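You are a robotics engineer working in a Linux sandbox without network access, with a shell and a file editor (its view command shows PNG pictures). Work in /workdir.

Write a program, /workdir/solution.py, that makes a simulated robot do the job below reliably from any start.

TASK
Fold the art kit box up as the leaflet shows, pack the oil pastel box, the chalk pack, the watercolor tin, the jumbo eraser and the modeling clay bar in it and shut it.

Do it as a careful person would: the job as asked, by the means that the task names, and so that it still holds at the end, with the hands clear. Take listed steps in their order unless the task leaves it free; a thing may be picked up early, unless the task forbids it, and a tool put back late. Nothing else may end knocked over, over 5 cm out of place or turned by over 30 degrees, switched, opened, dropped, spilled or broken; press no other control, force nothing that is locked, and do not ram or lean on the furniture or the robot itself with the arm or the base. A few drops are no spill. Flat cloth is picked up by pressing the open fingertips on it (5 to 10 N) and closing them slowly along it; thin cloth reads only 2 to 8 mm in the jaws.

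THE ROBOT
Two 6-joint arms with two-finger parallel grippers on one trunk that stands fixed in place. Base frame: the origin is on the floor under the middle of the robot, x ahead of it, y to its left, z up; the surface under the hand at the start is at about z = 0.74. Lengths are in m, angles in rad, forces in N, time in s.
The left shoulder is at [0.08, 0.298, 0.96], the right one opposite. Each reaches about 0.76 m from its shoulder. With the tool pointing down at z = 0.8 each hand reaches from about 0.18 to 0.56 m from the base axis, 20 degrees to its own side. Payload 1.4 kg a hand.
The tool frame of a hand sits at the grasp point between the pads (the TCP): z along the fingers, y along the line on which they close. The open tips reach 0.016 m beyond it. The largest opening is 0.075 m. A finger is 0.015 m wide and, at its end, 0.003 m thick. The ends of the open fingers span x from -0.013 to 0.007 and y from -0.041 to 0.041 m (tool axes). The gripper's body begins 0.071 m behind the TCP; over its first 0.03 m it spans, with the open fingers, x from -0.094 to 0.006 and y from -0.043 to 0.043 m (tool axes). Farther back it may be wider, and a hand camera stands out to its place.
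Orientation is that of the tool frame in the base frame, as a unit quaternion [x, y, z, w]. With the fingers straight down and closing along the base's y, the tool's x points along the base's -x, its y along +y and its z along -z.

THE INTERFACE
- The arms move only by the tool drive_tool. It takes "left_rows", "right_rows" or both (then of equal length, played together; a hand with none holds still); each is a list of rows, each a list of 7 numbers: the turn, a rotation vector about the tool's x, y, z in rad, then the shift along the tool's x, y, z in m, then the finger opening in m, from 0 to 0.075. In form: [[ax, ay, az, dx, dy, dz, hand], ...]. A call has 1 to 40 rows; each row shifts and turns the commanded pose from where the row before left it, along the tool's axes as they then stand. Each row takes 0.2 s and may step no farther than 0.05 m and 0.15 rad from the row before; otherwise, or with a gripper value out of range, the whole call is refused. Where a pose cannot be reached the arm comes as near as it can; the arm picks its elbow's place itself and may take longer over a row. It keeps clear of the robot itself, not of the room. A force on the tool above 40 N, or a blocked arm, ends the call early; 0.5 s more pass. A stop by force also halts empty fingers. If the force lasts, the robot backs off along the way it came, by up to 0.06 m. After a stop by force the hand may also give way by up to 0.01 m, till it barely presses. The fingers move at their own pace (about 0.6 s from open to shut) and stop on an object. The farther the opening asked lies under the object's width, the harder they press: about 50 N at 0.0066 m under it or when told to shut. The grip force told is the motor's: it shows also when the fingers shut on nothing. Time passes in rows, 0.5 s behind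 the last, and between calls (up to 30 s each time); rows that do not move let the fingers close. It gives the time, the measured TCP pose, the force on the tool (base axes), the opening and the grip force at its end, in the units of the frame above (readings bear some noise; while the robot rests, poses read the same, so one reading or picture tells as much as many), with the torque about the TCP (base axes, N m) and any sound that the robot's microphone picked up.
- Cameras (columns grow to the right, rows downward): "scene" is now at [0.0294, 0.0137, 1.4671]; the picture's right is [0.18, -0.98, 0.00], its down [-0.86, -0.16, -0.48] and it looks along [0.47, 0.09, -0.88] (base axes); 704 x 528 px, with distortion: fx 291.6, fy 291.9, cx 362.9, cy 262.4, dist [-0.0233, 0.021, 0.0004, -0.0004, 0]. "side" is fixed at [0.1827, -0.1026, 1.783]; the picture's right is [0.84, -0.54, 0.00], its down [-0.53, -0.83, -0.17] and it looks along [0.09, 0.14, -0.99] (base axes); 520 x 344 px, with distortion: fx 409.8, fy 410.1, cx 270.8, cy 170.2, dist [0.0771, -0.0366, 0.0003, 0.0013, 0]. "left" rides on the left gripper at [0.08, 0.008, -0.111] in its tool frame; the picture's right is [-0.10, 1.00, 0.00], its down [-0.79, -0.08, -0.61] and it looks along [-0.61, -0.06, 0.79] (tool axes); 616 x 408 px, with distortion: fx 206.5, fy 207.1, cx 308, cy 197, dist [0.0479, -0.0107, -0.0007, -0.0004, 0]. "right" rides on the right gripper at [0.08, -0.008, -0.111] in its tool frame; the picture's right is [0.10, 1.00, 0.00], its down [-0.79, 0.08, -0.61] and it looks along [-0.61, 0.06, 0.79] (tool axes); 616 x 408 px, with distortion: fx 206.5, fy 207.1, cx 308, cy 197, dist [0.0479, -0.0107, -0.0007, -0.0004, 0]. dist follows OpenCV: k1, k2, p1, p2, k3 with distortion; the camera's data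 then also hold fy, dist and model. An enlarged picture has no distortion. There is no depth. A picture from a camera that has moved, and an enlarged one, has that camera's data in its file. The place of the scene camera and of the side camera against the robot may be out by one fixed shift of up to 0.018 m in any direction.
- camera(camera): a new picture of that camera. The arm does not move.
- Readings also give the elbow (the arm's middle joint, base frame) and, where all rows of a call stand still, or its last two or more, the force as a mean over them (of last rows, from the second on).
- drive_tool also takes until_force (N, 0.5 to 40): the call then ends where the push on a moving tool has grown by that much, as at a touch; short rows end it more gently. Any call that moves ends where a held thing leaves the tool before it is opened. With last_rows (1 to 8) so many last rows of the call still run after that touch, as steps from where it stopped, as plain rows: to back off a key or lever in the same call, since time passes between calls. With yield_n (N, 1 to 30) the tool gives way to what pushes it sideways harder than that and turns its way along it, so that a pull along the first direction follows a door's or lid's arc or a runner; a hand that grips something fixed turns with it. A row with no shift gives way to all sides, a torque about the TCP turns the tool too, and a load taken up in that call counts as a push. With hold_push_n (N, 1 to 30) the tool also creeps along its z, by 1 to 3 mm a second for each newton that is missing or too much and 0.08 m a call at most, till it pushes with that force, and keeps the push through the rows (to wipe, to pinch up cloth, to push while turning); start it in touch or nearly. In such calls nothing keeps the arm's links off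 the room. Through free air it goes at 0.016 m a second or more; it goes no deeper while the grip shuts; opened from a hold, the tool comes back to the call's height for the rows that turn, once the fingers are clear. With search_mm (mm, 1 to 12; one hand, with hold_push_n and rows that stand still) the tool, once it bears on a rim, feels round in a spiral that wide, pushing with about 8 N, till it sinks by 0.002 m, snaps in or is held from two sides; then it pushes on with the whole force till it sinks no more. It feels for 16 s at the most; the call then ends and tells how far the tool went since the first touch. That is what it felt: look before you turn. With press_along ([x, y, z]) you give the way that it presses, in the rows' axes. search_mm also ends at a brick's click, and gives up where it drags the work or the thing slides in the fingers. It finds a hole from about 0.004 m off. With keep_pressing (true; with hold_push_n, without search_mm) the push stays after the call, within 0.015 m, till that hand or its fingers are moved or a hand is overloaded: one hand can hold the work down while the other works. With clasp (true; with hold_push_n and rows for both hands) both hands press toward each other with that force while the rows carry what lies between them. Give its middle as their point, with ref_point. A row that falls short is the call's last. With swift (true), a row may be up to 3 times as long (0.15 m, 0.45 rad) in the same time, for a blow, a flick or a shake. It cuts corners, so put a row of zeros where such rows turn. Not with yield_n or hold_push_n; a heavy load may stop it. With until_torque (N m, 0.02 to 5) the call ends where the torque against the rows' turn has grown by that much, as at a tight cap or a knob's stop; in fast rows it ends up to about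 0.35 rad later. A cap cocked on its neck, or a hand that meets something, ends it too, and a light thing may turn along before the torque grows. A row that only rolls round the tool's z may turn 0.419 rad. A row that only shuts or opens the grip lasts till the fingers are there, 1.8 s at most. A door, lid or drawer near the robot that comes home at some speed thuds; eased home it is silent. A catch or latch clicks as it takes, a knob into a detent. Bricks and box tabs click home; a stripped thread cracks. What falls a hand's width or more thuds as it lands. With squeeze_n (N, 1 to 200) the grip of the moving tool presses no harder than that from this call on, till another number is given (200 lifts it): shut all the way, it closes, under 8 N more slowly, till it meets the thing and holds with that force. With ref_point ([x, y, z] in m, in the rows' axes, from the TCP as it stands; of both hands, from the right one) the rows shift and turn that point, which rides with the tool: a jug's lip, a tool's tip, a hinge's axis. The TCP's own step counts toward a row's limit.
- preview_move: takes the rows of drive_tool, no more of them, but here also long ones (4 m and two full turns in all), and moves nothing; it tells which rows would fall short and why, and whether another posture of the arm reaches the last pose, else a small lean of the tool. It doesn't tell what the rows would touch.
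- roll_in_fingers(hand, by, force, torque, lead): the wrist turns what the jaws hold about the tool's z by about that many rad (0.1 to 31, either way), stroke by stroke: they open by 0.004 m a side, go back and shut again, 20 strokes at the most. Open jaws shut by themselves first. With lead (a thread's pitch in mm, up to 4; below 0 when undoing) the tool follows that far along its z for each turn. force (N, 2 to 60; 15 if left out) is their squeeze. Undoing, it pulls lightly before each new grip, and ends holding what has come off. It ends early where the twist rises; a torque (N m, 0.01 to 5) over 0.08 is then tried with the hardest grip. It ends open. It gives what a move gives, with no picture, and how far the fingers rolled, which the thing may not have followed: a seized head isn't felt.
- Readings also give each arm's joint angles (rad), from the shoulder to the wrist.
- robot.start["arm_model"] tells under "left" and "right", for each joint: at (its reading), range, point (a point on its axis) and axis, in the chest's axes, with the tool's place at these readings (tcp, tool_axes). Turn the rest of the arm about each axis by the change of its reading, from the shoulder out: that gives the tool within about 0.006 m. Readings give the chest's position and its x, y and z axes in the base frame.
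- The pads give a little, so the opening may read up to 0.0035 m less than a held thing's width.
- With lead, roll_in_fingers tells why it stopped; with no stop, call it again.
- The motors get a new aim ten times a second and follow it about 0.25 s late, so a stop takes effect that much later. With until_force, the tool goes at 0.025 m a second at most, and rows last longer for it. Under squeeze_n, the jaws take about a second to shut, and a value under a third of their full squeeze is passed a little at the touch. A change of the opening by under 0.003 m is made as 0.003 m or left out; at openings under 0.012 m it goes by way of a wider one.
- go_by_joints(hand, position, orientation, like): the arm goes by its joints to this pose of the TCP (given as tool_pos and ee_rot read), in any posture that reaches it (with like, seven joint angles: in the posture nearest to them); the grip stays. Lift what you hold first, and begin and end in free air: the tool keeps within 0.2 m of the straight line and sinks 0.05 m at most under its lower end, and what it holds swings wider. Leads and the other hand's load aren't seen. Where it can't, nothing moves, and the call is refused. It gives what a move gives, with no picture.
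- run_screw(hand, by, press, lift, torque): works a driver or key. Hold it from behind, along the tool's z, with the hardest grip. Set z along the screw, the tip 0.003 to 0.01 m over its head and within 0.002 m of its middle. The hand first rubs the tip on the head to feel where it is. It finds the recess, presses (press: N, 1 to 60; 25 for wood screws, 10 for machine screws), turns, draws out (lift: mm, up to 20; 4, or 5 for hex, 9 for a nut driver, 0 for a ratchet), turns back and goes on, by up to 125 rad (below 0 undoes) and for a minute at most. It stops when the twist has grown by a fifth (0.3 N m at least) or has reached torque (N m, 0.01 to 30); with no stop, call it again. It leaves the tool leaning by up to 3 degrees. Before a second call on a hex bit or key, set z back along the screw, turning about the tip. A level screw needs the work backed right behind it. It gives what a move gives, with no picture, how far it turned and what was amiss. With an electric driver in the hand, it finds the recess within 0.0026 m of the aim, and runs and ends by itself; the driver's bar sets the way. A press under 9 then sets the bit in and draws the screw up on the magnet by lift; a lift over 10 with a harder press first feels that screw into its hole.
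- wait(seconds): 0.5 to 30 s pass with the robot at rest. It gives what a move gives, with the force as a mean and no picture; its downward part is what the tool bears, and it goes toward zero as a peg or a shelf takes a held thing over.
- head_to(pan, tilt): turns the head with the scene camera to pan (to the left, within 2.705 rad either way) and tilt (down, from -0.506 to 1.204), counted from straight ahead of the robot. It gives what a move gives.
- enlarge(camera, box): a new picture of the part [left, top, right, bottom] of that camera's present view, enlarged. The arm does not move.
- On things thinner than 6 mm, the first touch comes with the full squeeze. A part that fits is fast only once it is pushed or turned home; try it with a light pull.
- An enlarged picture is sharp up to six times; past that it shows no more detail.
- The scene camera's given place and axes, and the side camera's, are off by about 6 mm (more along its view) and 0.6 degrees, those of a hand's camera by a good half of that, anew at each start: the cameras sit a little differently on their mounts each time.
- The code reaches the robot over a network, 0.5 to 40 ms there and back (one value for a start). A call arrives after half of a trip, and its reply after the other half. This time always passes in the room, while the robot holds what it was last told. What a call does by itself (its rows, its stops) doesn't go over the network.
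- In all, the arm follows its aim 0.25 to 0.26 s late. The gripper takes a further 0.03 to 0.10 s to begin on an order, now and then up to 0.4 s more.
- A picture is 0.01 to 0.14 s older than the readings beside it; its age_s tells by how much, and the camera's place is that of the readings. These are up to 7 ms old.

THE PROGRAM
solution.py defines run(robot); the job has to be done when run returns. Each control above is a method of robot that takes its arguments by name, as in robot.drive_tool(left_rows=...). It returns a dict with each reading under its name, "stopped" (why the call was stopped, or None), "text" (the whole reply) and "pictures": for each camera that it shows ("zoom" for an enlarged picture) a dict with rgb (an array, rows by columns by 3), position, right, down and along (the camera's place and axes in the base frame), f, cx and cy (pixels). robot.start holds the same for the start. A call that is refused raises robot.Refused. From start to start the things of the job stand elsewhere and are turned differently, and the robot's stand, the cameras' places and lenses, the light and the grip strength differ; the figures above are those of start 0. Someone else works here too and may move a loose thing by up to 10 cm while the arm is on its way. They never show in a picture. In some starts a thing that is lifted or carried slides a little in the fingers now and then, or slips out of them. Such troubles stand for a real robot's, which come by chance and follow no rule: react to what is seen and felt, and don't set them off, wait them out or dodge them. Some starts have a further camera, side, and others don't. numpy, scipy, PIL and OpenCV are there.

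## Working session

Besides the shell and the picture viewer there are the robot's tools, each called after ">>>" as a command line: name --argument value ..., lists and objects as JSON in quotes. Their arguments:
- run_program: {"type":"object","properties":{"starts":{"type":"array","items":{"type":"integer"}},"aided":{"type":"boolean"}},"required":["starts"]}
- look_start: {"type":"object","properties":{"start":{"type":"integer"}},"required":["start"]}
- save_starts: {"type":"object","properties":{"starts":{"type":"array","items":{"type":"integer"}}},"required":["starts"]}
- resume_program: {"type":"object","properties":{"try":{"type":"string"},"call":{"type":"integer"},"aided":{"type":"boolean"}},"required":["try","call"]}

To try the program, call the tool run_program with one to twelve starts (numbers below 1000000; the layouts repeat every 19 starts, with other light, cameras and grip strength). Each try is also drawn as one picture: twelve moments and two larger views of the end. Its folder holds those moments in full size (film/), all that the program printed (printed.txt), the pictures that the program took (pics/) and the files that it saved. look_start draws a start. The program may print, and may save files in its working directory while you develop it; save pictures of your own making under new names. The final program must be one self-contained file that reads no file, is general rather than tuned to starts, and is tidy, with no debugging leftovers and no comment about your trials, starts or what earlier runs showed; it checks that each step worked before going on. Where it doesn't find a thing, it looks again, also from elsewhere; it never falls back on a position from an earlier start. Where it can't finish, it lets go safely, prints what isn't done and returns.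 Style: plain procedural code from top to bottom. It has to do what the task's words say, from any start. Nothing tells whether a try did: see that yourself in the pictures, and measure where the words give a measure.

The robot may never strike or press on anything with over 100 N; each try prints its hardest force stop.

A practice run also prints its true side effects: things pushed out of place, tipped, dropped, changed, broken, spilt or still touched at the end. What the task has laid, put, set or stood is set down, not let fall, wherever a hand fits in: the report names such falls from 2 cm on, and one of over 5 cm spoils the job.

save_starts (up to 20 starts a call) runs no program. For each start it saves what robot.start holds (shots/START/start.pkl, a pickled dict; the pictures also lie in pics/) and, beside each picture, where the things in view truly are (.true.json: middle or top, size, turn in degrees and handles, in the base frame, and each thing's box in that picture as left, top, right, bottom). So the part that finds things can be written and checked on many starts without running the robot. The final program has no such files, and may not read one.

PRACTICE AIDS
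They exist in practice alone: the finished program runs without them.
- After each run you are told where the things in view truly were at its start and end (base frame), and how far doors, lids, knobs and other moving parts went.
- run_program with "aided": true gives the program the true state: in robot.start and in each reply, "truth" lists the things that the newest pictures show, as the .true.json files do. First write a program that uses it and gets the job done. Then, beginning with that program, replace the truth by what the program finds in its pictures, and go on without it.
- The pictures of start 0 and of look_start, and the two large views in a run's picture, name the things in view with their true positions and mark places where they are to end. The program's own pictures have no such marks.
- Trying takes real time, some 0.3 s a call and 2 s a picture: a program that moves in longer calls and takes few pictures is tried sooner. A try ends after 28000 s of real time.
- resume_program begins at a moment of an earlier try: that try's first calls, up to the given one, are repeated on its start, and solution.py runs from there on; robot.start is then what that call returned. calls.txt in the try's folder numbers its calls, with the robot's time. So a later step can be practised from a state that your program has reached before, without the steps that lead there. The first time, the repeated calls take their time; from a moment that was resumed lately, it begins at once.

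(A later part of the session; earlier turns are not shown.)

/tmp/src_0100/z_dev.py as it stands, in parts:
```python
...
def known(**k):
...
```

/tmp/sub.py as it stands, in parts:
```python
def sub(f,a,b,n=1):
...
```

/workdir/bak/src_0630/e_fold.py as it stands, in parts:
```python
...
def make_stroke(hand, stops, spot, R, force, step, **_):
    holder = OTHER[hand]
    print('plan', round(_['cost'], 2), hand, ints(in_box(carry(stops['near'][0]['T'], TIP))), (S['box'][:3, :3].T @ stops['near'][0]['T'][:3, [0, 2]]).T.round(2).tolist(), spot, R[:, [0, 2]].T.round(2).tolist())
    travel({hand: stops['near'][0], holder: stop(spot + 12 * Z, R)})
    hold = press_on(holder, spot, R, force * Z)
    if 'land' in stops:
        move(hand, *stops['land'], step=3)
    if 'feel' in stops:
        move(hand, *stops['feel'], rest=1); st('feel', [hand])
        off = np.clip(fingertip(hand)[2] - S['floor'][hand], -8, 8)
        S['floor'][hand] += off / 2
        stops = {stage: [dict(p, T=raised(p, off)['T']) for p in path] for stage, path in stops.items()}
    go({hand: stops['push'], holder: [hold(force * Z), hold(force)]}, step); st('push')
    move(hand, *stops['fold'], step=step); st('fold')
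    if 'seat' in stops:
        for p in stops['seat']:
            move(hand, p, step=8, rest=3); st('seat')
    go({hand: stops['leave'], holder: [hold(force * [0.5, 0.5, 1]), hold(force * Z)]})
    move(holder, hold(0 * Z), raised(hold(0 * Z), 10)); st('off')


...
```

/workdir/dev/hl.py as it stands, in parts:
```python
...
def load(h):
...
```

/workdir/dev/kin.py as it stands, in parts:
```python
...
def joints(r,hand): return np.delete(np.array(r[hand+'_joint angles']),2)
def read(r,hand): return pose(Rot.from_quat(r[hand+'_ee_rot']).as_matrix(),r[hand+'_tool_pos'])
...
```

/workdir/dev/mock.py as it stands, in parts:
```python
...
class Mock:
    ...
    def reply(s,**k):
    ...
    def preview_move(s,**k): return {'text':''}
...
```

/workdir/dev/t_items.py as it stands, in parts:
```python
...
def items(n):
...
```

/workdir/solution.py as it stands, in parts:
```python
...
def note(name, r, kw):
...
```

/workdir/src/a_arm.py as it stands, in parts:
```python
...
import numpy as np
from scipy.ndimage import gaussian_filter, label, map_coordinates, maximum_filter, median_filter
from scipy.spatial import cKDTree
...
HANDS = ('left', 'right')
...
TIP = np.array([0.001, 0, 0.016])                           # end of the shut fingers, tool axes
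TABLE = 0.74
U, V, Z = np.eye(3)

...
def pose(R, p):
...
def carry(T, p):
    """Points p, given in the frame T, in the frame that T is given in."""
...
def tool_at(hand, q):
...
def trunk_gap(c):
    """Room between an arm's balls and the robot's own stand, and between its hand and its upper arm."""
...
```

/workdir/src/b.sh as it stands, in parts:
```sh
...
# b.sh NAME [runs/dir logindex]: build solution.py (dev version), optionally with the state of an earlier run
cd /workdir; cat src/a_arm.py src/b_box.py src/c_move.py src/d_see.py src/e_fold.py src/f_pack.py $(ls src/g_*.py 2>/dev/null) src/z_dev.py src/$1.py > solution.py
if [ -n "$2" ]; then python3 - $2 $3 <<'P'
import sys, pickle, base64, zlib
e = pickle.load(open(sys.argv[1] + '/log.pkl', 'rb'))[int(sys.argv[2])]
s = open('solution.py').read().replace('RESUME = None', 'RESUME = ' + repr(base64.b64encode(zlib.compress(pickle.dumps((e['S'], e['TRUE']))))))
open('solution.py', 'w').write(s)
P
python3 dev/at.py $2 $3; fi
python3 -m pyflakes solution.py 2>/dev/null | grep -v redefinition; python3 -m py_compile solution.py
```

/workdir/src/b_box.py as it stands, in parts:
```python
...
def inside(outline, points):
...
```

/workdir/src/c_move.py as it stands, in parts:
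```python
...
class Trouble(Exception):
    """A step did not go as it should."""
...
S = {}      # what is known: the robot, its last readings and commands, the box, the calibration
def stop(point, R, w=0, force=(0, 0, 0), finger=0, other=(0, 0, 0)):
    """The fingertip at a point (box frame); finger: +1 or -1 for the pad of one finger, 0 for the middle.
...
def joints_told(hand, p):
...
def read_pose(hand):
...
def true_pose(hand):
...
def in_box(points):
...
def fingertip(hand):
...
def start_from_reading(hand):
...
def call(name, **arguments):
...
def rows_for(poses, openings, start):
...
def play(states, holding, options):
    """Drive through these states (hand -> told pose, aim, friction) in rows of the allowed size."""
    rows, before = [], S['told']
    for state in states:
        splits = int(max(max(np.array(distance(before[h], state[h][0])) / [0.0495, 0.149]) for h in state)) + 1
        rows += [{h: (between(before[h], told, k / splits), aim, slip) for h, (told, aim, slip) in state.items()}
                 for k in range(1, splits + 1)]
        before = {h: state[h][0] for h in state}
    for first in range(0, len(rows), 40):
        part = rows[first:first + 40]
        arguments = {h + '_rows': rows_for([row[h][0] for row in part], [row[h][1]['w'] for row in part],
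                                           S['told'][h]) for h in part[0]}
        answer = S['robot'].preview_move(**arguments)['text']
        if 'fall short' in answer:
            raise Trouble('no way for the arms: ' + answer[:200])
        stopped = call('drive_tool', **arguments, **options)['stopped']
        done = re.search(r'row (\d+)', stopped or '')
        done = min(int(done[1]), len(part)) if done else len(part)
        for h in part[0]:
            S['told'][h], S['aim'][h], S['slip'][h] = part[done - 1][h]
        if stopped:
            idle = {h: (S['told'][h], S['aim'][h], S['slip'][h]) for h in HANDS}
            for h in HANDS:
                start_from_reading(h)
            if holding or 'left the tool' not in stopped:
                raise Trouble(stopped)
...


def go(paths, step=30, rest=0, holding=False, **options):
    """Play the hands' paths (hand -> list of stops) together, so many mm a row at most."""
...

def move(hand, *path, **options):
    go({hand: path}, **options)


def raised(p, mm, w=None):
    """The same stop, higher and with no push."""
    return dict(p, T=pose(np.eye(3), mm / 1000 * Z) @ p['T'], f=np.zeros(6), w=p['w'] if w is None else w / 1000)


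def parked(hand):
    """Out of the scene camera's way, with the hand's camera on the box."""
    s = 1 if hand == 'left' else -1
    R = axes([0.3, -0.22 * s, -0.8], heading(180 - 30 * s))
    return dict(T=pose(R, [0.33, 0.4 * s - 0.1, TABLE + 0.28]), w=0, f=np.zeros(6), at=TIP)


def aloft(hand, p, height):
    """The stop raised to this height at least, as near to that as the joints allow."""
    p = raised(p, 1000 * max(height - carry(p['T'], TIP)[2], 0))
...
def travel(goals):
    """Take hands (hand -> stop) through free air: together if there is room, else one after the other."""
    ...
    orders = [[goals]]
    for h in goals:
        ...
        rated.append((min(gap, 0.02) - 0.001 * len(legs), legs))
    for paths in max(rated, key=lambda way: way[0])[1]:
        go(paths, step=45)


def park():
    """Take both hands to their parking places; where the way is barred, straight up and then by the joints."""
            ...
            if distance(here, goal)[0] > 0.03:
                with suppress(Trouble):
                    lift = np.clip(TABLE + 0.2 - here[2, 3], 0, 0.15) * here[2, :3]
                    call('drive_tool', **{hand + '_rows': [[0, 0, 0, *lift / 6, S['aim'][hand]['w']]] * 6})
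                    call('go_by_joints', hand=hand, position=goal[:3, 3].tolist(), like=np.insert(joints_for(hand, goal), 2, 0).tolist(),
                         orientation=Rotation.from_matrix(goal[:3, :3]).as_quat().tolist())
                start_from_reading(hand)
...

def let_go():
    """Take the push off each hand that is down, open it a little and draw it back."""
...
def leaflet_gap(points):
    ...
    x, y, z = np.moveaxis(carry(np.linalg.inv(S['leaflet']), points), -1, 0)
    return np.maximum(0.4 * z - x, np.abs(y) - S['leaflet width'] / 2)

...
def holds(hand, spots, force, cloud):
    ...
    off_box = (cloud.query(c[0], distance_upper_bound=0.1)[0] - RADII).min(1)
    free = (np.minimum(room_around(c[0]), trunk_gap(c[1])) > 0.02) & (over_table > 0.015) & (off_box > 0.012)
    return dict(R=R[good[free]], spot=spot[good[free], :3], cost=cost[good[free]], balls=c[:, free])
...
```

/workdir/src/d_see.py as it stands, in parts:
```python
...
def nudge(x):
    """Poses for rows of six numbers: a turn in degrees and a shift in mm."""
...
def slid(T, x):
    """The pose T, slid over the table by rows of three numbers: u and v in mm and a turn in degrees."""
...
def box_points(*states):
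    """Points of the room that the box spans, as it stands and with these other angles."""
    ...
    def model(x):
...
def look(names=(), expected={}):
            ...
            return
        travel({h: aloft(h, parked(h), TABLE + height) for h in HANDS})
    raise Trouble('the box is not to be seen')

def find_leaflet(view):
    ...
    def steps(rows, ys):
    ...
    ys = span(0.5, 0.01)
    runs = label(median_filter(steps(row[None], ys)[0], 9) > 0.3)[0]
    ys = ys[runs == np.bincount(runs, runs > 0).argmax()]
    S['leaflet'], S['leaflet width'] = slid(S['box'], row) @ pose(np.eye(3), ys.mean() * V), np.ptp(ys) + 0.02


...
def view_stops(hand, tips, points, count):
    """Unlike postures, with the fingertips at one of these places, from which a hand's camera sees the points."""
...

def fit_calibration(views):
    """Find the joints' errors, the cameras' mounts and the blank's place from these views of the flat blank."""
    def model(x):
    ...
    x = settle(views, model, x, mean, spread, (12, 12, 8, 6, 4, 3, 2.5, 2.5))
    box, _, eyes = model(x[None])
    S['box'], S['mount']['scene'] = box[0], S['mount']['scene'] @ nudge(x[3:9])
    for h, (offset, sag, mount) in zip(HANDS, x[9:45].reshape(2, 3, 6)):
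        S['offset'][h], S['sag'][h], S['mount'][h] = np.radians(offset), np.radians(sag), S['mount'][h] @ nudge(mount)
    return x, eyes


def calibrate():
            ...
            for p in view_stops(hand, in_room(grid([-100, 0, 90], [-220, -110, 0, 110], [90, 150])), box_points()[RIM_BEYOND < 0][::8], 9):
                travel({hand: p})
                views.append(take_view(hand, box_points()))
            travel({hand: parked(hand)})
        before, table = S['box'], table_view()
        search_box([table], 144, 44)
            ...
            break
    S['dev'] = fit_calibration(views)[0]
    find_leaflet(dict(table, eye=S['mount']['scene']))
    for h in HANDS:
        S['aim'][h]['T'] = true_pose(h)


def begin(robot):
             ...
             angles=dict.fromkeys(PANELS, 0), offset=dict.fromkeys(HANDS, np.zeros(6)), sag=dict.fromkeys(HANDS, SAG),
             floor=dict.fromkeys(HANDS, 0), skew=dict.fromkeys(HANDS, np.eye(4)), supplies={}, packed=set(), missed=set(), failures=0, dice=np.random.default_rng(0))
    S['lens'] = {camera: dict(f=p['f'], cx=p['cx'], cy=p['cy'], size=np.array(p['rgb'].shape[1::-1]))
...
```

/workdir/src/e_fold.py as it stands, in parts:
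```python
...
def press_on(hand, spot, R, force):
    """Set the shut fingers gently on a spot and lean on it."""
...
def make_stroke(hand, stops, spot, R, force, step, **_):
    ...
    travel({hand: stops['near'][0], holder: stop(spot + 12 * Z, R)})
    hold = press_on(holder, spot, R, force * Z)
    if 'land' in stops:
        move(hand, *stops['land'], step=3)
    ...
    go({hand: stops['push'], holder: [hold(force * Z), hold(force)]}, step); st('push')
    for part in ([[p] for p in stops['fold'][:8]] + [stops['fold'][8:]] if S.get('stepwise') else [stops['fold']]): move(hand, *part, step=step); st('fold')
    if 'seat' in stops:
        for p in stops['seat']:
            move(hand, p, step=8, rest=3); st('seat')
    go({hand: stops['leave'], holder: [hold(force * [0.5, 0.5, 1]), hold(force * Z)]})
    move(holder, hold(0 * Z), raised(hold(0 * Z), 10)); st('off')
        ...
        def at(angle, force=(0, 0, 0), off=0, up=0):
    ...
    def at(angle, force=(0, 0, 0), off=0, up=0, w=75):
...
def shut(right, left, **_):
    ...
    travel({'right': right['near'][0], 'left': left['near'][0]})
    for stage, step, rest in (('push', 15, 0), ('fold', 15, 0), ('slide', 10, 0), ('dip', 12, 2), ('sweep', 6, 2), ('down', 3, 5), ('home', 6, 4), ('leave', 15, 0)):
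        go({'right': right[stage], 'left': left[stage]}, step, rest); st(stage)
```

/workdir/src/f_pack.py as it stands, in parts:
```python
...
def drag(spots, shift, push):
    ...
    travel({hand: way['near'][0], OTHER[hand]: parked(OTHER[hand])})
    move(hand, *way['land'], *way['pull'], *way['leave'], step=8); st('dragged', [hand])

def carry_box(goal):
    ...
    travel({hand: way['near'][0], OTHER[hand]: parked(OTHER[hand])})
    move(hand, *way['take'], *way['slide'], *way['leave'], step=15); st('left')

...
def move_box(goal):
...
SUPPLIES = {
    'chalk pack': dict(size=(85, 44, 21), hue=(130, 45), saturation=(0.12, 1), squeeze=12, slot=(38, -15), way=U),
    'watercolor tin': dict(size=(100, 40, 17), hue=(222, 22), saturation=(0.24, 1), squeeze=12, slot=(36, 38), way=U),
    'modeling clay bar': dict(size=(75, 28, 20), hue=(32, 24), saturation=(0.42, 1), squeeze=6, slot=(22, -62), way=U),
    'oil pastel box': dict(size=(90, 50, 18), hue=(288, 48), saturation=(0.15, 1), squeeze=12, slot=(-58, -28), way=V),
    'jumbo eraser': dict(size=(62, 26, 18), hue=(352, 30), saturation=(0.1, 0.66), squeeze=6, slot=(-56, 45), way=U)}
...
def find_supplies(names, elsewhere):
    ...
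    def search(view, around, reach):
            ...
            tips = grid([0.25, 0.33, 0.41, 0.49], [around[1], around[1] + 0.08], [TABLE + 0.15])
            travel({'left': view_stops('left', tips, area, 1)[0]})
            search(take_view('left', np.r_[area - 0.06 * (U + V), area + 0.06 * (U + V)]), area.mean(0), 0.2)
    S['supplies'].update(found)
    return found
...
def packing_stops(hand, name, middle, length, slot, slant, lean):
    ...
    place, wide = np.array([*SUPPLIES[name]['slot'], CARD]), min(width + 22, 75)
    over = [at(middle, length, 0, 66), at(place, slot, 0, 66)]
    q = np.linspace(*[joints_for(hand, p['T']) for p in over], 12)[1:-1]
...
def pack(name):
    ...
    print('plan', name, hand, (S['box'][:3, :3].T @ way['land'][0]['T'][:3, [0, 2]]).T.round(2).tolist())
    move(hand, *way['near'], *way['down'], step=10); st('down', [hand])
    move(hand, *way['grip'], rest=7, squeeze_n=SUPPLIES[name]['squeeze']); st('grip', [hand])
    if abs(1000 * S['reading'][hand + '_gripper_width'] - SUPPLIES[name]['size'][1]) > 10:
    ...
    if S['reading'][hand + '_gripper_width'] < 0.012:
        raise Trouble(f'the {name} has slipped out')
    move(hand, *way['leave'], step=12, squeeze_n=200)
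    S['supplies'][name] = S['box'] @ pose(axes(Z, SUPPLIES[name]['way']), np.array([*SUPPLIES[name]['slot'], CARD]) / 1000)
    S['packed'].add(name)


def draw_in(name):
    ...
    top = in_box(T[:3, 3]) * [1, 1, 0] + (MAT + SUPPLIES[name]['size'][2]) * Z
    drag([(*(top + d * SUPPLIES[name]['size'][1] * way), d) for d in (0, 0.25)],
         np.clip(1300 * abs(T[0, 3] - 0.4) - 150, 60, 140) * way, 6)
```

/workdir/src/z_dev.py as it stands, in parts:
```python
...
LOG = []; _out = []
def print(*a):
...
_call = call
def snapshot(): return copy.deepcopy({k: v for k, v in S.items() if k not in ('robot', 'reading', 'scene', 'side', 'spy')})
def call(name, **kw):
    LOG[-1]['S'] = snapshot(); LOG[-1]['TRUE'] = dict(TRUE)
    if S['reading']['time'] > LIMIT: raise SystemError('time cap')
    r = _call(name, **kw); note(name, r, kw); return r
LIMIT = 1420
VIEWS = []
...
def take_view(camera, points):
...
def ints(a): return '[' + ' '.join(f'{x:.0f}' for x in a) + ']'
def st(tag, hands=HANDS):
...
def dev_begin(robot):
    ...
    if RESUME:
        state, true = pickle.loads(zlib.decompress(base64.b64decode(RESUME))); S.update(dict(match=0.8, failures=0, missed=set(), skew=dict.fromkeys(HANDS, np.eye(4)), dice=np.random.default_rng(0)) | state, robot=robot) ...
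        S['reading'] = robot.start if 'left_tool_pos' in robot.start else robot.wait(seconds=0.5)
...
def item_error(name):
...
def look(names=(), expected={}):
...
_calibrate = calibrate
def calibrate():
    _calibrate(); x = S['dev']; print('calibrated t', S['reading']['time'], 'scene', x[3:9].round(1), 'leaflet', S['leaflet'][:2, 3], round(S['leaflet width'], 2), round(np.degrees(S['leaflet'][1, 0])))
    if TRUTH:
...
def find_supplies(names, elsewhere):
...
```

```bash
cd /workdir; python3 - <<'E'
exec(open('/tmp/sub.py').read())
sub('d_see.py', '''    runs = label(median_filter(steps(row[None], ys)[0], 9) > 0.3)[0]
    ys = ys[runs == np.bincount(runs, runs > 0).argmax()]
    S['leaflet'], S['leaflet width'] = slid(S['box'], row) @ pose(np.eye(3), ys.mean() * V), np.ptp(ys) + 0.02
''', '''    middle = ys[np.convolve(steps(row[None], ys)[0], np.ones(int(100 * LEAFLET_WIDTH)), 'same').argmax()]
    S['leaflet'] = slid(S['box'], row) @ pose(np.eye(3), middle * V)
''')
sub('c_move.py', "np.abs(y) - S['leaflet width'] / 2)", "np.abs(y) - LEAFLET_WIDTH / 2 - 0.01)")
sub('a_arm.py', "TABLE = 0.74\n", "TABLE, LEAFLET_WIDTH = 0.74, 0.43\n")
sub('a_arm.py', "gaussian_filter, label, map_coordinates, maximum_filter, median_filter", "gaussian_filter, map_coordinates, maximum_filter")
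sub('z_dev.py', " round(S['leaflet width'], 2),", "")

# --- moving: rehearsal, resync
sub('c_move.py', '''        answer = S['robot'].preview_move(**arguments)['text']
        if 'fall short' in answer:
            raise Trouble('no way for the arms: ' + answer[:200])
        stopped = call('drive_tool', **arguments, **options)['stopped']
''', '''        reply = call('drive_tool', **arguments, **options)
        stopped = reply['stopped']
        S['adrift'] |= bool(stopped) or 'out of reach' in reply['text']
''')
sub('c_move.py', '''def move(hand, *path, **options):
    go({hand: path}, **options)
''', '''def move(hand, *path, **options):
    go({hand: path}, **options)


def rehearse(*parts):
    """Make sure that the arms can play these parts (hand -> stops), one after the other, from where they are."""
    states = [{h: (S['told'][h], S['aim'][h]['w']) for h in HANDS}]
    for paths in parts:
        for i in range(max(len(path) for path in paths.values())):
            stops = {h: path[min(i, len(path) - 1)] for h, path in paths.items()}
            state = states[-1] | {h: (tool_at(h, joints_told(h, p)), p['w']) for h, p in stops.items()}
            states += [state] * any(not np.allclose(state[h][0], states[-1][h][0]) for h in HANDS)
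    states = [states[k] for k in np.linspace(0, len(states) - 1, min(len(states), 40)).astype(int)]
    rows = {h + '_rows': rows_for(*map(list, zip(*[state[h] for state in states])), S['told'][h]) for h in HANDS}
    answer = call('preview_move', **rows)['text']
    if 'fall short' in answer:
        raise Trouble('no way for the arms: ' + answer[:200])
''')
sub('c_move.py', '''    for paths in max(rated, key=lambda way: way[0])[1]:
        go(paths, step=45)
''', '''    for paths in max(rated, key=lambda way: way[0])[1]:
        rehearse(paths)
        go(paths, step=45)
''')
s=open('/workdir/src/c_move.py').read()
a=s.index('def park():'); b=s.index('def let_go():')
s=s[:a]+'''def park_by_joints(hand):
    """This also tells the arm anew where it is to be; after a stop, that is only roughly known."""
    q = joints_told(hand, parked(hand))
    T = tool_at(hand, q)
    call('go_by_joints', hand=hand, position=T[:3, 3].tolist(), orientation=Rotation.from_matrix(T[:3, :3]).as_quat().tolist(),
         like=np.insert(q, 2, 0).tolist())
    S['told'][hand], S['aim'][hand] = T, dict(parked(hand), w=S['aim'][hand]['w'])


def park():
    """Take both hands to their parking places; where the way is barred, straight up and then by the joints."""
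    try:
        travel({h: parked(h) for h in HANDS})
    except Trouble:
        S['adrift'] = True
    waiting = list(HANDS) * S['adrift']
    for hand in waiting * 2:
        if hand in waiting:
            with suppress(Trouble):
                here = read_pose(hand)
                if here[2, 3] < TABLE + 0.2:
                    lift = min(TABLE + 0.2 - here[2, 3], 0.15) * here[2, :3]
                    call('drive_tool', **{hand + '_rows': [[0, 0, 0, *lift / 6, S['aim'][hand]['w']]] * 6})
                    start_from_reading(hand)
                park_by_joints(hand)
                waiting.remove(hand)
    if waiting:
        raise Trouble('the hands cannot get clear')
    S['adrift'] = False


'''+s[b:]
open('/workdir/src/c_move.py','w').write(s)
sub('d_see.py', "failures=0, dice", "failures=0, adrift=True, dice")
sub('z_dev.py', "dict(match=0.8, failures=0,", "dict(match=0.8, failures=0, adrift=False,")
sub('z_dev.py', '''def call(name, **kw):
''', '''def call(name, **kw):
    if name == 'preview_move': return _call(name, **kw)
''')

# --- strokes
sub('e_fold.py', '''    hold = press_on(holder, spot, R, force * Z)
''', '''    held = stop(spot + S['floor'][holder] * Z, R, force=force)
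    rehearse(*[{hand: stops[stage], holder: [held]} for stage in ('land', 'push', 'fold', 'seat') if stage in stops])
    hold = press_on(holder, spot, R, force * Z)
''')
sub('e_fold.py', '''    for stage, step, rest in (('push', 15, 0)''', '''    rehearse(*[{'right': right[stage], 'left': left[stage]} for stage in ('push', 'fold', 'slide', 'dip', 'sweep', 'down')])
    for stage, step, rest in (('push', 15, 0)''')
sub('f_pack.py', '''    move(hand, *way['land'], *way['pull']''', '''    rehearse({hand: way['land'] + way['pull']})
    move(hand, *way['land'], *way['pull']''')
sub('f_pack.py', '''    move(hand, *way['take'], *way['slide']''', '''    rehearse({hand: way['take'] + way['slide']})
    move(hand, *way['take'], *way['slide']''')
# --- calibrate / look
sub('d_see.py', '''                travel({hand: p})
                views.append(take_view(hand, box_points()))
            travel({hand: parked(hand)})
''', '''                with suppress(Trouble):
                    travel({hand: p})
                    views.append(take_view(hand, box_points()))
            park()
''')
sub('d_see.py', '''        travel({h: aloft(h, parked(h), TABLE + height) for h in HANDS})
''', '''        with suppress(Trouble):
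            travel({h: aloft(h, parked(h), TABLE + height) for h in HANDS})
''')
sub('c_move.py', "trunk_gap(c[1])) > 0.02)", "trunk_gap(c[1])) > 0.016)")
E
sed -n 112,214p src/d_see.py
```

```text
def streak(view, spots, ways, blur):
    """How well (1 at most) a line of any shade runs through these points, within about `blur` mm."""
    shades = [sample(view['light'], spots + k * max(blur, 3) * view['scale'] * ways) for k in np.linspace(-1, 1, 7)]
    return np.minimum(np.abs(np.diff(shades, axis=0)).sum(0) / 0.6, 1)


def support(view, box, angles, eye, blur, chosen):
    """How well a view bears out each of these boxes, sets of angles or camera poses."""
    frames = frames_for(angles)
    outer, inner = rim_in_sight(box.reshape(-1, 4, 4).mean(0), frames, eye.reshape(-1, 4, 4).mean(0), chosen)
    ever = (outer | inner).reshape(-1, len(chosen)).any(0)
    spots, ways = rim_pixels(view, box, frames, eye, chosen[ever])
    marks = (contrast(view, spots, ways, blur) - 0.3) * outer[..., ever]
    if inner.any():
        marks += (streak(view, spots, ways, blur) - 0.4) * inner[..., ever]
    return (marks * in_picture(view, spots)).sum(-1)


def best_of(rows, score):
    return rows[np.concatenate([score(part) for part in np.array_split(rows, len(rows) // 1000 + 1)]).argmax()]


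def edge_misses(view, spots, ways, reach):
    """How far (pixels) beyond these points the picture's edge lies, and whether there is one within `reach` mm."""
    reach = max(reach * view['scale'], 2)
    steps = np.linspace(-reach, reach, 33)
    drop = sum(side * sample(view['light'], spots[:, None] + (steps[:, None] - side * 0.8) * ways[:, None]
                             + aside * ways[:, None, ::-1] * [1, -1]) for side in (1, -1) for aside in (-1.5, 0, 1.5)) / 3
    best = (np.minimum(drop, 0.3 + drop / 3) * np.exp(-(steps / reach) ** 2)).argmax(1)
    weight = np.maximum(drop, 0) ** 2 * (np.abs(steps - steps[best, None]) < 1.2)
    return weight @ steps / (weight.sum(1) + 1e-9), drop[np.arange(len(best)), best] > 0.05


def settle(views, model, x, mean, spread, reaches):
    """Change x till the edges of model(x) = (box, angles, eyes) lie on those in the views."""
    for reach in reaches:
        box, angles, eyes = model(x + np.r_[[0 * x], np.diag(spread) / 100])
        frames, slopes, misses = frames_for(angles), [], []
        for view, eye in zip(views, eyes):
            seen = np.flatnonzero(rim_in_sight(box[0], frames.reshape(-1, len(PANELS), 4, 4)[0], eye[0], np.arange(len(RIM)))[0])
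            spots, ways = rim_pixels(view, box, frames, eye, seen)
            miss, found = edge_misses(view, spots[0], ways[0], reach)
            found &= in_picture(view, spots[0])
            slopes.append(100 * ((spots[1:] - spots[0]) * ways[0]).sum(-1).T[found] / view['scale'])
            misses.append(miss[found] / view['scale'])
        slopes, misses, change = np.concatenate(slopes), np.concatenate(misses), 0 * x
        for tolerance in np.array([1, 0.5, 0.25, 0.2]) * reach:
            weighted = slopes.T / (1 + ((misses - slopes @ change) / tolerance) ** 2) / 4
            change = np.linalg.solve(weighted @ slopes + np.eye(len(x)), weighted @ misses + (mean - x) / spread)
        x = x + change * spread
    return x


def box_points(*states):
    """Points of the room that the box spans, as it stands and with these other angles."""
    return in_room(np.concatenate([carry(frames_for(angle_row(**state))[RIM_PANEL], RIM) for state in ({}, *states)]))


def angle_row(**other):
    return np.array([(S['angles'] | other)[name] for name in CREASES], float)


def table_view():
    return take_view('scene', grid([0.17, 0.75], [-0.62, 0.42], [S['box'][2, 3]]))


def search_box(views, reach, degrees, names=()):
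    """Look for the box within so many mm and degrees of where it was; what hangs on these creases counts less."""
    shaken = frames_for(angle_row() + 10 * np.isin(CREASES, names)) - frames_for(angle_row())
    unsure = np.abs(shaken).max((1, 2))[RIM_PANEL] > 0
    for blur, every, rows in ((9, 4, grid(span(reach, 12), span(reach, 12), span(degrees, 4))),
                              (3, 2, grid(span(12, 3), span(12, 3), span(4, 1)))):
        chosen = np.flatnonzero(np.arange(len(RIM)) % (every * (1 + 3 * unsure)) == 0)
        S['box'] = slid(S['box'], best_of(rows, lambda x: sum(
            support(v, slid(S['box'], x), angle_row(), v['eye'], blur, chosen) for v in views)))


def search_angles(views, names):
    """Try these creases through their ranges, a few at a time, with a liking for the angles that are expected."""
    lid = grid(np.arange(0, 100, 6.), np.arange(0, 196, 3.))
    groups = {('front', 'top', 'inner'): np.r_[grid(np.arange(0, 71, 5.), np.arange(0, 91, 10.), [2]), [[90, 82, 97]]],
              ('back', 'lid'): (lid @ [[1, -1], [0, 1]])[np.abs(lid[:, 1] - lid[:, 0] - 47) < 54]}
    groups |= {(name,): grid(np.arange(-44, 112, 4.)) for name in CREASES if not any(name in group for group in groups)}
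    for group in [group for group in groups if set(group) & set(names)]:
        now = angle_row()
        rows = np.tile(now, (len(groups[group]) + 1, 1))
        rows[1:, [CREASES.index(name) for name in group]] = groups[group]
        every = 1 + int(np.log10(len(rows)) - 1)
        best = best_of(rows, lambda rows: -np.abs(rows - now).sum(1) / 10 + every * sum(
            support(v, S['box'], rows, v['eye'], 1 + 1.5 * every, np.arange(0, len(RIM), every)) for v in views))
        S['angles'] = S['angles'] | dict(zip(CREASES, best))


def refine_box(views, names):
    """Fit the box's place and angles closely, and the hand cameras' poses with them, which are returned."""
    def model(x):
        return slid(S['box'], x), x[:, 3:17], [view['eye'] @ nudge(x[:, 17 + 6 * k:23 + 6 * k]) for k, view in enumerate(views)]

    mean = np.r_[0, 0, 0, angle_row(), np.zeros(6 * len(views))]
    creases = np.where(np.isin(CREASES, names), 4, np.where(np.abs(angle_row()) < 0.5, 0.05, 1))
    spread = np.r_[10, 10, 3, creases, [0.05] * 3, [0.3] * 3, ([0.2] * 3 + [1.2] * 3) * len(HANDS)]
```

```bash
cd /workdir; python3 - <<'E'
import re
exec(open('/tmp/sub.py').read())
for f in ('c_move.py','d_see.py','e_fold.py','f_pack.py'):
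    s=open('/workdir/src/'+f).read()
    s=re.sub(r"; st\([^\n]*\)\n","\n",s)
    s=re.sub(r"\n *(for w in \(right, left\): )?print\([^\n]*","",s)
    s=re.sub(r"\n *S\['fit'\] = [^\n]*","",s)
    open('/workdir/src/'+f,'w').write(s)
sub('e_fold.py', """    for part in ([[p] for p in stops['fold'][:8]] + [stops['fold'][8:]] if S.get('stepwise') else [stops['fold']]): move(hand, *part, step=step)
    if 'seat' in stops:
        for p in stops['seat']:
            move(hand, p, step=8, rest=3)
""", """    move(hand, *stops['fold'], step=step)
    for p in stops.get('seat', []):
        move(hand, p, step=8, rest=3)
""")
sub('d_see.py', "    S['dev'] = fit_calibration(views)[0]\n", "    fit_calibration(views)\n")
sub('d_see.py', """    box, _, eyes = model(x[None])
    S['box'], S['mount']['scene'] = box[0], S['mount']['scene'] @ nudge(x[3:9])""", """    S['box'], S['mount']['scene'] = slid(S['box'], x), S['mount']['scene'] @ nudge(x[3:9])""")
sub('d_see.py', "S['mount'][h] @ nudge(mount)\n    return x, eyes\n", "S['mount'][h] @ nudge(mount)\n")
sub('d_see.py', """        S['aim'][h]['T'] = true_pose(h)
""", """        S['aim'][h]['T'] = true_pose(h)
    S['first x'] = S['box'][0, 3]
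""")
sub('f_pack.py', "over = [at(middle, length, 0, 66), at(place, slot, 0, 66)]", "over = [at(middle, length, 0, 80), at(place, slot, 0, 80)]")
sub('f_pack.py', """    move(hand, *way['near'], *way['down'], step=10)
""", """    rehearse({hand: [p for stage in ('near', 'down', 'lift', 'across', 'land') for p in way[stage]]})
    move(hand, *way['near'], *way['down'], step=10)
""")
sub('f_pack.py', """        raise Trouble(f'the {name} has slipped out')
""", """        raise Trouble(f'the {name} has slipped out')
    if fingertip(hand)[2] > 35:
        move(hand, *way['across'][::-1], *way['lift'][::-1], *way['grip'], holding=True, step=12)
        raise Trouble(f'something is in the way of the {name}')
""")
sub('f_pack.py', "* way), d) for d in (0, 0.25)]", "* way), 3 * d) for d in (0, 0.2, 0.35)]")
sub('f_pack.py', """            travel({'left': view_stops('left', tips, area, 1)[0]})
            search(take_view('left', np.r_[area - 0.06 * (U + V), area + 0.06 * (U + V)]), area.mean(0), 0.2)
""", """            with suppress(Trouble):
                travel({'left': view_stops('left', tips, area, 1)[0]})
                search(take_view('left', np.r_[area - 0.06 * (U + V), area + 0.06 * (U + V)]), area.mean(0), 0.2)
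""")
E
cat > src/g_main.py <<'E'


# ---------------------------------------------------------------- the job

FOLDING_PLACE, PACKING_PLACE = (0.405, -0.1, -8), (0.42, -0.08, -26)      # where the arms reach best: x, y, degrees
TIME_ALLOWED = 1500


def fold(least, planner, place):
    """Work on these creases till each is seen to keep its least angle."""
    moves = 0
    for tries_left in range(9 + 3 * len(least), -1, -1):
        names = [name for name in least if S['angles'][name] < least[name]]
        if not names:
            return
        if not tries_left or S['reading']['time'] > TIME_ALLOWED:
            raise Trouble('could not fold ' + ', '.join(names))
        before, moved, expected, goal = S['angles'], ['back', 'lid'] * int(S['angles']['lid'] > 9), {}, None
        try:
            plan, goal = best_plan(planner, names, place, moves)
            if goal is None:
                moved += list(plan['after'])
                plan['action'](**plan)
                expected = plan['after']
            else:
                move_box(goal)
        except Trouble:
            let_go()
        look(moved, expected)
        moves = 0 if goal is None else moves + 1
        if any(S['angles'][name] > before[name] + 3 for name in expected):
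            S['failures'] = 0
        elif moves != 1:
            S['failures'] += 1


def pack_supplies():
    """Pack what is not yet in the box, the things within reach first, till all are seen inside."""
    for tries_left in range(12, -1, -1):
        seen = find_supplies(set(SUPPLIES) - S['packed'], True) | find_supplies(S['packed'], False)
        S['packed'] = S['packed'] - set(seen) | set(filter(lies_in_box, seen))
        loose = [name for name in SUPPLIES if name not in S['packed']]
        if not loose:
            return
        if not tries_left or S['reading']['time'] > TIME_ALLOWED:
            raise Trouble('could not pack the ' + ', '.join(loose))
        before, out_of_reach = len(S['packed']), []
        try:
            for name in filter(seen.__contains__, sorted(loose, key=S['missed'].__contains__)):
                try:
                    pack(name)
                except NoPosture:
                    out_of_reach.append(name)
            if out_of_reach:
                draw_in(min(out_of_reach, key=lambda name: abs(S['supplies'][name][0, 3] - 0.4)))
        except Trouble:
            let_go()
        S['failures'] = 0 if len(S['packed']) > before else S['failures'] + 0.5
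        look()


def shut_box():
    """Shut the lid, and see that it is still shut a while later."""
    fold({'lid': 74}, plan_shut, PACKING_PLACE)
    call('wait', seconds=8)
    look(['back', 'lid'])
    fold({'lid': 74}, plan_shut, PACKING_PLACE)


STEPS = [
    ('find the blank', calibrate),
    ('find the supplies', find_supplies, SUPPLIES, False),
    ('fold the sides up', fold, {'far': 76, 'near': 76}, plan_side, FOLDING_PLACE),
    ('fold the ears in', fold, dict.fromkeys(('far front', 'near back', 'near front', 'far back'), 55), plan_ear, FOLDING_PLACE),
    ('fold the front wall over and latch it', fold, {'inner': 80}, plan_front, FOLDING_PLACE),
    ('lift the lid', fold, {'back': 13}, plan_back, FOLDING_PLACE),
    ('fold the back wall up', fold, {'back': 34}, plan_back, PACKING_PLACE),
    ('fold the wings in', fold, {'far wing': 84, 'near wing': 84}, plan_wing, PACKING_PLACE),
    ('fold the flap in', fold, {'flap': 48}, plan_flap, PACKING_PLACE),
    ('pack the supplies', pack_supplies),
    ('shut the box', shut_box)]


def run(robot):
    begin(robot)
    for k, (_, action, *arguments) in enumerate(STEPS):
        try:
            action(*arguments)
        except Trouble as trouble:
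            print(f'Stopped: {trouble}. Not done: ' + '; '.join(step[0] for step in STEPS[k:]) + '.')
            let_go()
            with suppress(Trouble):
                park()
            return
    print('The box is folded, packed and shut.')
E
python3 - <<'E'
s=open('/workdir/src/z_dev.py').read()
s=s.replace("_calibrate(); x = S['dev']; print('calibrated t', S['reading']['time'], 'scene', x[3:9].round(1), 'leaflet'","_calibrate(); print('calibrated t', S['reading']['time'], 'leaflet'")
s=s.replace("""    if name == 'preview_move': return _call(name, **kw)
""","""    if name == 'preview_move': return _call(name, **kw)
""")
s+='''
import sys
_go = go
def go(paths, *a, **k):
    f = sys._getframe(1)
    if f.f_code.co_name == 'move': f = f.f_back
    try: _go(paths, *a, **k)
    finally:
        if f.f_code.co_name not in ('travel', 'press_on'):
            L = f.f_locals; stops = L.get('stops') if isinstance(L.get('stops'), dict) else L.get('way') or L.get('right') or {}
            tag = [n for n, path in stops.items() if any(p is q[-1] for p in path for q in paths.values())]
            if tag != ['land'] or f.f_code.co_name == 'pack':
                if tag != ['leave'] or f.f_code.co_name != 'make_stroke': st(tag[-1] if tag else 'off' if f.f_code.co_name == 'make_stroke' else f.f_code.co_name)
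_best_plan = best_plan
def best_plan(planner, names, best, moves):
    t = time.process_time(); p, goal = _best_plan(planner, names, best, moves)
    print('==', S['reading']['time'], names[0], p['after'] if goal is None else f"move {goal[0,3]:.3f} {goal[1,3]:.3f} {np.degrees(np.arctan2(goal[1,0], goal[0,0])):.0f}", f'{time.process_time() - t:.0f}s')
    if goal is None and 'stops' in p:
        T = p['stops']['near'][0]['T']
        print('plan', round(p['cost'], 2), p['hand'], ints(in_box(carry(T, TIP))), (S['box'][:3, :3].T @ T[:3, [0, 2]]).T.round(2).tolist(), p['spot'], p['R'][:, [0, 2]].T.round(2).tolist())
    return p, goal
_let_go = let_go
def let_go(): print('trouble:', len(LOG) - 1, sys.exc_info()[1]); _let_go()
_pack = pack
def pack(name):
    print('==', S['reading']['time'], 'pack', name)
    try: _pack(name)
    except NoPosture as e: print('  no posture', e); raise
_draw_in = draw_in
def draw_in(name): print('==', S['reading']['time'], 'draw in', name); _draw_in(name)
_packing_way = packing_way
def packing_way(name): print('way', name, ints(1000 * S['supplies'][name][:2, 3]), item_error(name)); return _packing_way(name)
_rehearse = rehearse
def rehearse(*parts):
    try: _rehearse(*parts)
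    except Trouble as e: print('rehearsal', sys._getframe(1).f_code.co_name, str(e)[:150]); raise
def job(steps=None):
    for k, (_, action, *arguments) in enumerate(STEPS):
        if k >= S.get('stage', 0) and (steps is None or k in steps):
            S['stage'] = k; globals()[action.__name__](*arguments)
'''
s=s.replace("LIMIT = 1420","LIMIT = 1600")
open('/workdir/src/z_dev.py','w').write(s)
E
cat > src/x15.py <<'E'
def main():
    global TIME_ALLOWED, LIMIT
    TIME_ALLOWED = 400; LIMIT = 640
    try: job([0, 1, 2])
    except Trouble as e: print('TROUBLE', e)
    TIME_ALLOWED = 570
    job([9]); print('DONE')
E
cat > src/x8.py <<'E'
def main():
    job(); print('DONE')
E
cat > src/final.sh <<'E'
#!/bin/bash
cd /workdir; cat src/a_arm.py src/b_box.py src/c_move.py src/d_see.py src/e_fold.py src/f_pack.py src/g_main.py > solution.py
python3 -m pyflakes solution.py; python3 -m py_compile solution.py; wc -l solution.py; grep -n "print(\| st(\|ints(" solution.py
E
chmod +x src/final.sh; src/final.sh; src/b.sh x15; ls dev; cat dev/o.sh dev/oo.sh
```

```text
1816 solution.py
230:def panel_points(name, step=8):
238:PANEL_POINTS = {name: panel_points(name) for name in PANELS}
256:def rim_points(step=5):
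269:RIM, RIM_OUT, RIM_PANEL, RIM_BEYOND = rim_points()
505:def park_by_joints(hand):
529:                park_by_joints(hand)
805:def box_points(*states):
889:    box, old, views = S['box'], S['angles'] | fixed, box_views(box_points(expected))
896:            fit = locate(box_views(box_points(old, expected)) if moved else views, [name for name in CREASES if name not in fixed], True)
993:        views = [take_view(camera, box_points()) for camera in ('scene', *HANDS)]
995:            for p in view_stops(hand, in_room(grid([-100, 0, 90], [-220, -110, 0, 110], [90, 150])), box_points()[RIM_BEYOND < 0][::8], 9):
998:                    views.append(take_view(hand, box_points()))
1811:            print(f'Stopped: {trouble}. Not done: ' + '; '.join(step[0] for step in STEPS[k:]) + '.')
1816:    print('The box is folded, packed and shut.')
armfit.py
at.py
b.sh
blocked.py
build.sh
bundle.py
cal9.py
dry.py
e1.py
e10.py
e11.py
e12.py
e2.py
e3.py
e4.py
e5.py
e6.py
e7.py
e8.py
e9.py
f1.py
fitcam.py
guard.npy
guard.py
guardfit.py
guardfit2.py
guardfit3.py
hl.py
itemset.py
kin.py
kp.py
kpfit.py
ld.py
lg.py
lib.py
lid.py
lifts.py
lifts2.py
looks.py
looks2.py
mock.py
o.sh
oo.sh
peek.sh
scan.py
scan2.py
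steps.py
stops.py
t_items.py
t_lift.py
tab.py
top.py
tq.py
vec.py
viz.py
why.py
zooms.sh
#!/bin/bash
cd /workdir; d=$(ls -dt runs/*|head -1); echo $d; cut -c1-${1:-230} $d/out.txt
#!/bin/bash
# oo.sh N: the outputs of the last N runs, in short
cd /workdir; for d in $(ls -dt runs/*|head -$1); do echo $d $(ls -l --time-style=full-iso $d/out.txt | awk '{print substr($7,1,8)}'); cut -c1-${3:-220} $d/out.txt | grep -v "${2:-^$}"; done
python3.13: No module named pyflakes
```

```bash
cd /workdir; cat dev/mock.py; cat dev/at.py
```

```text
"""dry run: perfect tracking, reports joint-limit trouble"""
import sys, pickle, runpy, os, json, glob; sys.path.insert(0,'/workdir/dev')
from kin import *
exec(open('/workdir/dev/guard.py').read())
class Refused(Exception): pass
class Mock:
    Refused=Refused
    def __init__(s,start):
        s.start=start; s.r={k:v for k,v in start.items() if k!='pictures'}; s.T={h:read(start,h) for h in SIGN}; s.n=0; s.t=0
    def reply(s,**k):
        s.n+=1; r=dict(s.r); r['time']=round(s.t,1); r['text']=''; r['stopped']=None; r['pictures']={}
        for h in SIGN:
            r[h+'_tool_pos']=list(s.T[h][:3,3]); r[h+'_ee_rot']=list(Rot.from_matrix(s.T[h][:3,:3]).as_quat()); q=ik(h,s.T[h])
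            if q is not None: r[h+'_joint angles']=list(np.insert(q,2,0))
        r.update(k)
        if hasattr(s,'G'): s.G(r)
        return r
    def drive_tool(s,left_rows=None,right_rows=None,**k):
        bad={}
        for i in range(len(left_rows or right_rows)):
            for h,rows in (('left',left_rows),('right',right_rows)):
                if not rows: continue
                a=rows[i]; s.T[h]=s.T[h]@pose(Rot.from_rotvec(a[:3]).as_matrix(),a[3:6]); s.r[h+'_gripper_width']=a[6]
                if margin(h,s.T[h])<0.005: bad[h+' LIMIT']=(ik(h,s.T[h]),s.T[h][:3,3])
                elif body_gap(h,s.T[h],a[6])<0.006: bad[h+' BODY']=min(bad.get(h+' BODY',1),round(body_gap(h,s.T[h],a[6]),3))
            if all(ik(h,s.T[h]) is not None for h in SIGN):
                g=arm_gap(s.T['left'],s.r['left_gripper_width'],s.T['right'],s.r['right_gripper_width'])
                if g<0.008: bad['ARMS']=min(bad.get('ARMS',1),round(g,3))
        if bad: sys.stdout.write(f'call {s.n+1} {bad}\n')
        s.t+=0.2*len(left_rows or right_rows)+0.5
        return s.reply()
    def go_by_joints(s,hand,position,orientation,**k):
        s.T[hand]=pose(Rot.from_quat(orientation).as_matrix(),position); return s.reply()
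    def camera(s,camera): return s.reply(pictures={camera:s.start['pictures'][camera]})
    def enlarge(s,camera,box): return s.reply(pictures={'zoom':s.start['pictures'][camera]})
    def preview_move(s,**k): return {'text':''}
    def head_to(s,**k): return s.reply()
    def wait(s,**k): return s.reply()
if __name__=='__main__':
    st=pickle.load(open(f'/workdir/shots/{sys.argv[1]}/start.pkl','rb'))
    st['truth']=[t for f in glob.glob(f'/workdir/shots/*/pics/*.true.json')+glob.glob(f'/workdir/shots/{sys.argv[1]}/pics/*.true.json') for t in json.load(open(f))['things']]
    if len(sys.argv)>3:
        log=pickle.load(open(sys.argv[2]+'/log.pkl','rb')); st.update([e for e in log[:int(sys.argv[3])+1] if 'left_tool_pos' in e['r']][-1]['r'])
    os.makedirs('/tmp/mock',exist_ok=True); os.chdir('/tmp/mock'); m=Mock(st)
    runpy.run_path('/workdir/solution.py')['run'](m); print('mock ok',m.n,'calls',round(m.t),'s'); os.system('grep -E \'plan|TROUBLE\' out.txt | head -20')
"""call number in calls.txt for a log index"""
import sys, pickle
d=sys.argv[1]; L=pickle.load(open(d+'/log.pkl','rb')); C=[l.split() for l in open(d+'/calls.txt') if l[0].isdigit() or l.strip()[0].isdigit()]
C=[c for c in C if c[-1]!='preview_move']; off=len(C)-len(L)
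for i in sys.argv[2:]: print('log',i,L[int(i)]['name'],L[int(i)]['r'].get('time'),'-> call',C[int(i)+off])
```

```bash
cd /workdir; cat > dev/mock2.py <<'E'
# perfect-tracking dry run of solution.py (dev build) from a calibrated state; looks are stubbed
import sys, os, pickle, copy, glob, time
os.makedirs('/tmp/mock', exist_ok=True); os.chdir('/tmp/mock')
exec(open('/workdir/solution.py').read())
L = pickle.load(open(sys.argv[1] + '/log.pkl', 'rb')); e = next(e for e in L if 'S' in e and e['S'].get('supplies'))
S.update(copy.deepcopy(e['S'])); S.update(adrift=True, stage=0); S['first x'] = S['box'][0, 3]
class Mock:
    class Refused(Exception): pass
    T = dict(S['told']); w = dict(left=0, right=0); t = 0
    def reply(s):
        r = dict(time=round(s.t, 1), text='', stopped=None)
        for h in HANDS: r |= {h + '_tool_pos': s.T[h][:3, 3], h + '_ee_rot': Rotation.from_matrix(s.T[h][:3, :3]).as_quat(), h + '_gripper_width': max(s.w[h], S.get('held', 0))}
        return r
    def drive_tool(s, **k):
        for h in HANDS:
            for a in k.get(h + '_rows', []):
                assert np.linalg.norm(a[:3]) <= 0.15 and np.linalg.norm(a[3:6]) <= 0.05
                s.T[h] = s.T[h] @ pose(Rotation.from_rotvec(a[:3]).as_matrix(), a[3:6]); s.w[h] = a[6]
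        s.t += 0.2 * len(k.get('left_rows') or k['right_rows']) + 0.5; return s.reply()
    def preview_move(s, **k):
        a = np.array(list(k.values())); n = a.shape[1]; m = np.linalg.norm(a[..., 3:6], axis=-1).sum(1).max(); r = np.linalg.norm(a[..., :3], axis=-1).sum(1).max()
        s.big = np.maximum(getattr(s, 'big', 0), [n, m, r]); return dict(text='')
    def go_by_joints(s, hand, position, orientation, like): s.T[hand] = pose(Rotation.from_quat(orientation).as_matrix(), position); return s.reply()
    def wait(s, seconds): return s.reply()
S['robot'] = Mock(); S['reading'] = S['robot'].reply(); note('start', S['reading'], {})
def look(names=(), expected={}): park(); S['angles'] = S['angles'] | expected
def find_supplies(names, elsewhere): return {n: S['supplies'][n] for n in names}
def take_view(*a): return None
def spot_supply(view, name, *a): S['held'] = SUPPLIES[name]['size'][1] / 1000; return S['supplies'][name]
def draw_in(name): _draw_in(name); S['supplies'][name] = S['supplies'][name].copy(); S['supplies'][name][0, 3] = 0.4
t = time.time()
try: job(range(2, 11))
finally: sys.stdout.write(f"mock t={S['reading']['time']} cpu={time.time() - t:.0f} preview max {S['robot'].big}\n")
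E
OMP_NUM_THREADS=1 python3 dev/mock2.py /workdir/runs/104_start28; grep -E "^(==|trouble|rehe)" /tmp/mock/out.txt | cut -c1-90; sed -n 1,9p /tmp/mock/out.txt | cut -c1-150
```

```text
mock t=699.2 cpu=39 preview max [33.     0.7    3.842]
== 0 far {'far': 14} 1s
== 34.3 far {'far': 86, 'far front': -28, 'far back': -28} 1s
== 70.6 near {'near': 14} 7s
== 92.5 near {'near': 86, 'near front': -28, 'near back': -28} 1s
== 127.2 far front {'far front': 83} 1s
== 151.3 near back {'near back': 83} 1s
== 172.8 near front {'near front': 83} 1s
== 194.7 far back {'far back': 83} 1s
== 222.0 inner {'front': 10, 'top': 4, 'inner': 3} 1s
== 246.1 inner {'front': 10, 'top': 54, 'inner': 3} 1s
== 275.6 inner {'front': 43, 'top': 55, 'inner': 3} 1s
== 294.1 inner {'far': 90, 'near': 90, 'far front': 90, 'near front': 90, 'front': 90, 'to
== 321.5 back {'back': 4, 'lid': 5} 1s
== 341.8 back {'back': 20, 'lid': 23} 2s
== 365.9 back move 0.418 -0.080 -24 1s
== 378.8 back {'back': 42, 'lid': 27} 1s
== 407.2 far wing {'far wing': 70} 1s
== 434.7 far wing {'far wing': 99} 1s
== 459.2 near wing {'near wing': 70} 1s
== 487.7 near wing {'near wing': 99} 1s
== 518.5 flap {'back': 5, 'lid': 22, 'flap': 58} 1s
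== 544.2 pack chalk pack
== 562.2 pack watercolor tin
== 581.8 pack modeling clay bar
== 581.8 pack oil pastel box
== 607.7 pack jumbo eraser
== 640.2 pack modeling clay bar
== 662.1 lid {'back': 88, 'lid': 94, 'flap': 86} 1s
== 0 far {'far': 14} 1s
plan 1.87 right [136 7 16] [[-0.2, -0.94, -0.26], [-0.05, 0.27, -0.96]] [-45.   0.   3.] [[0.72, 0.66, 0.21], [0.28, 0.0, -0.96]]
5 feel |l [-105 43 -73] e[-60 43 -76] F[-0 0 -1] w0 |r [154 -6 -21] e[-19 -6 -21] F[0 0 -0] w75 
6 push |l [-67 35 -62] e[-22 35 -65] F[0 0 -1] w0 |r [70 -13 -27] e[-94 -13 -18] F[-0 0 0] w75 
7 fold |l [-67 35 -62] e[-22 35 -65] F[0 0 -1] w0 |r [47 -15 11] e[-103 -15 -17] F[-0 0 0] w75 
9 off |l [-44 -5 23] e[1 -5 10] F[1 -0 -3] w0 |r [170 -4 6] e[0 -4 -5] F[0 0 0] w75 
== 34.3 far {'far': 86, 'far front': -28, 'far back': -28} 1s
plan 1.27 right [135 -23 13] [[-0.21, -0.97, -0.14], [-0.07, 0.16, -0.98]] [-20.   0.   3.] [[0.13, 0.99, 0.08], [0.53, 0.0, -0.85]]
18 push |l [-53 30 -60] e[-33 30 -63] F[0 0 -1] w0 |r [118 -34 -9] e[-45 -4 -5] F[-0 0 -1] w75 
```

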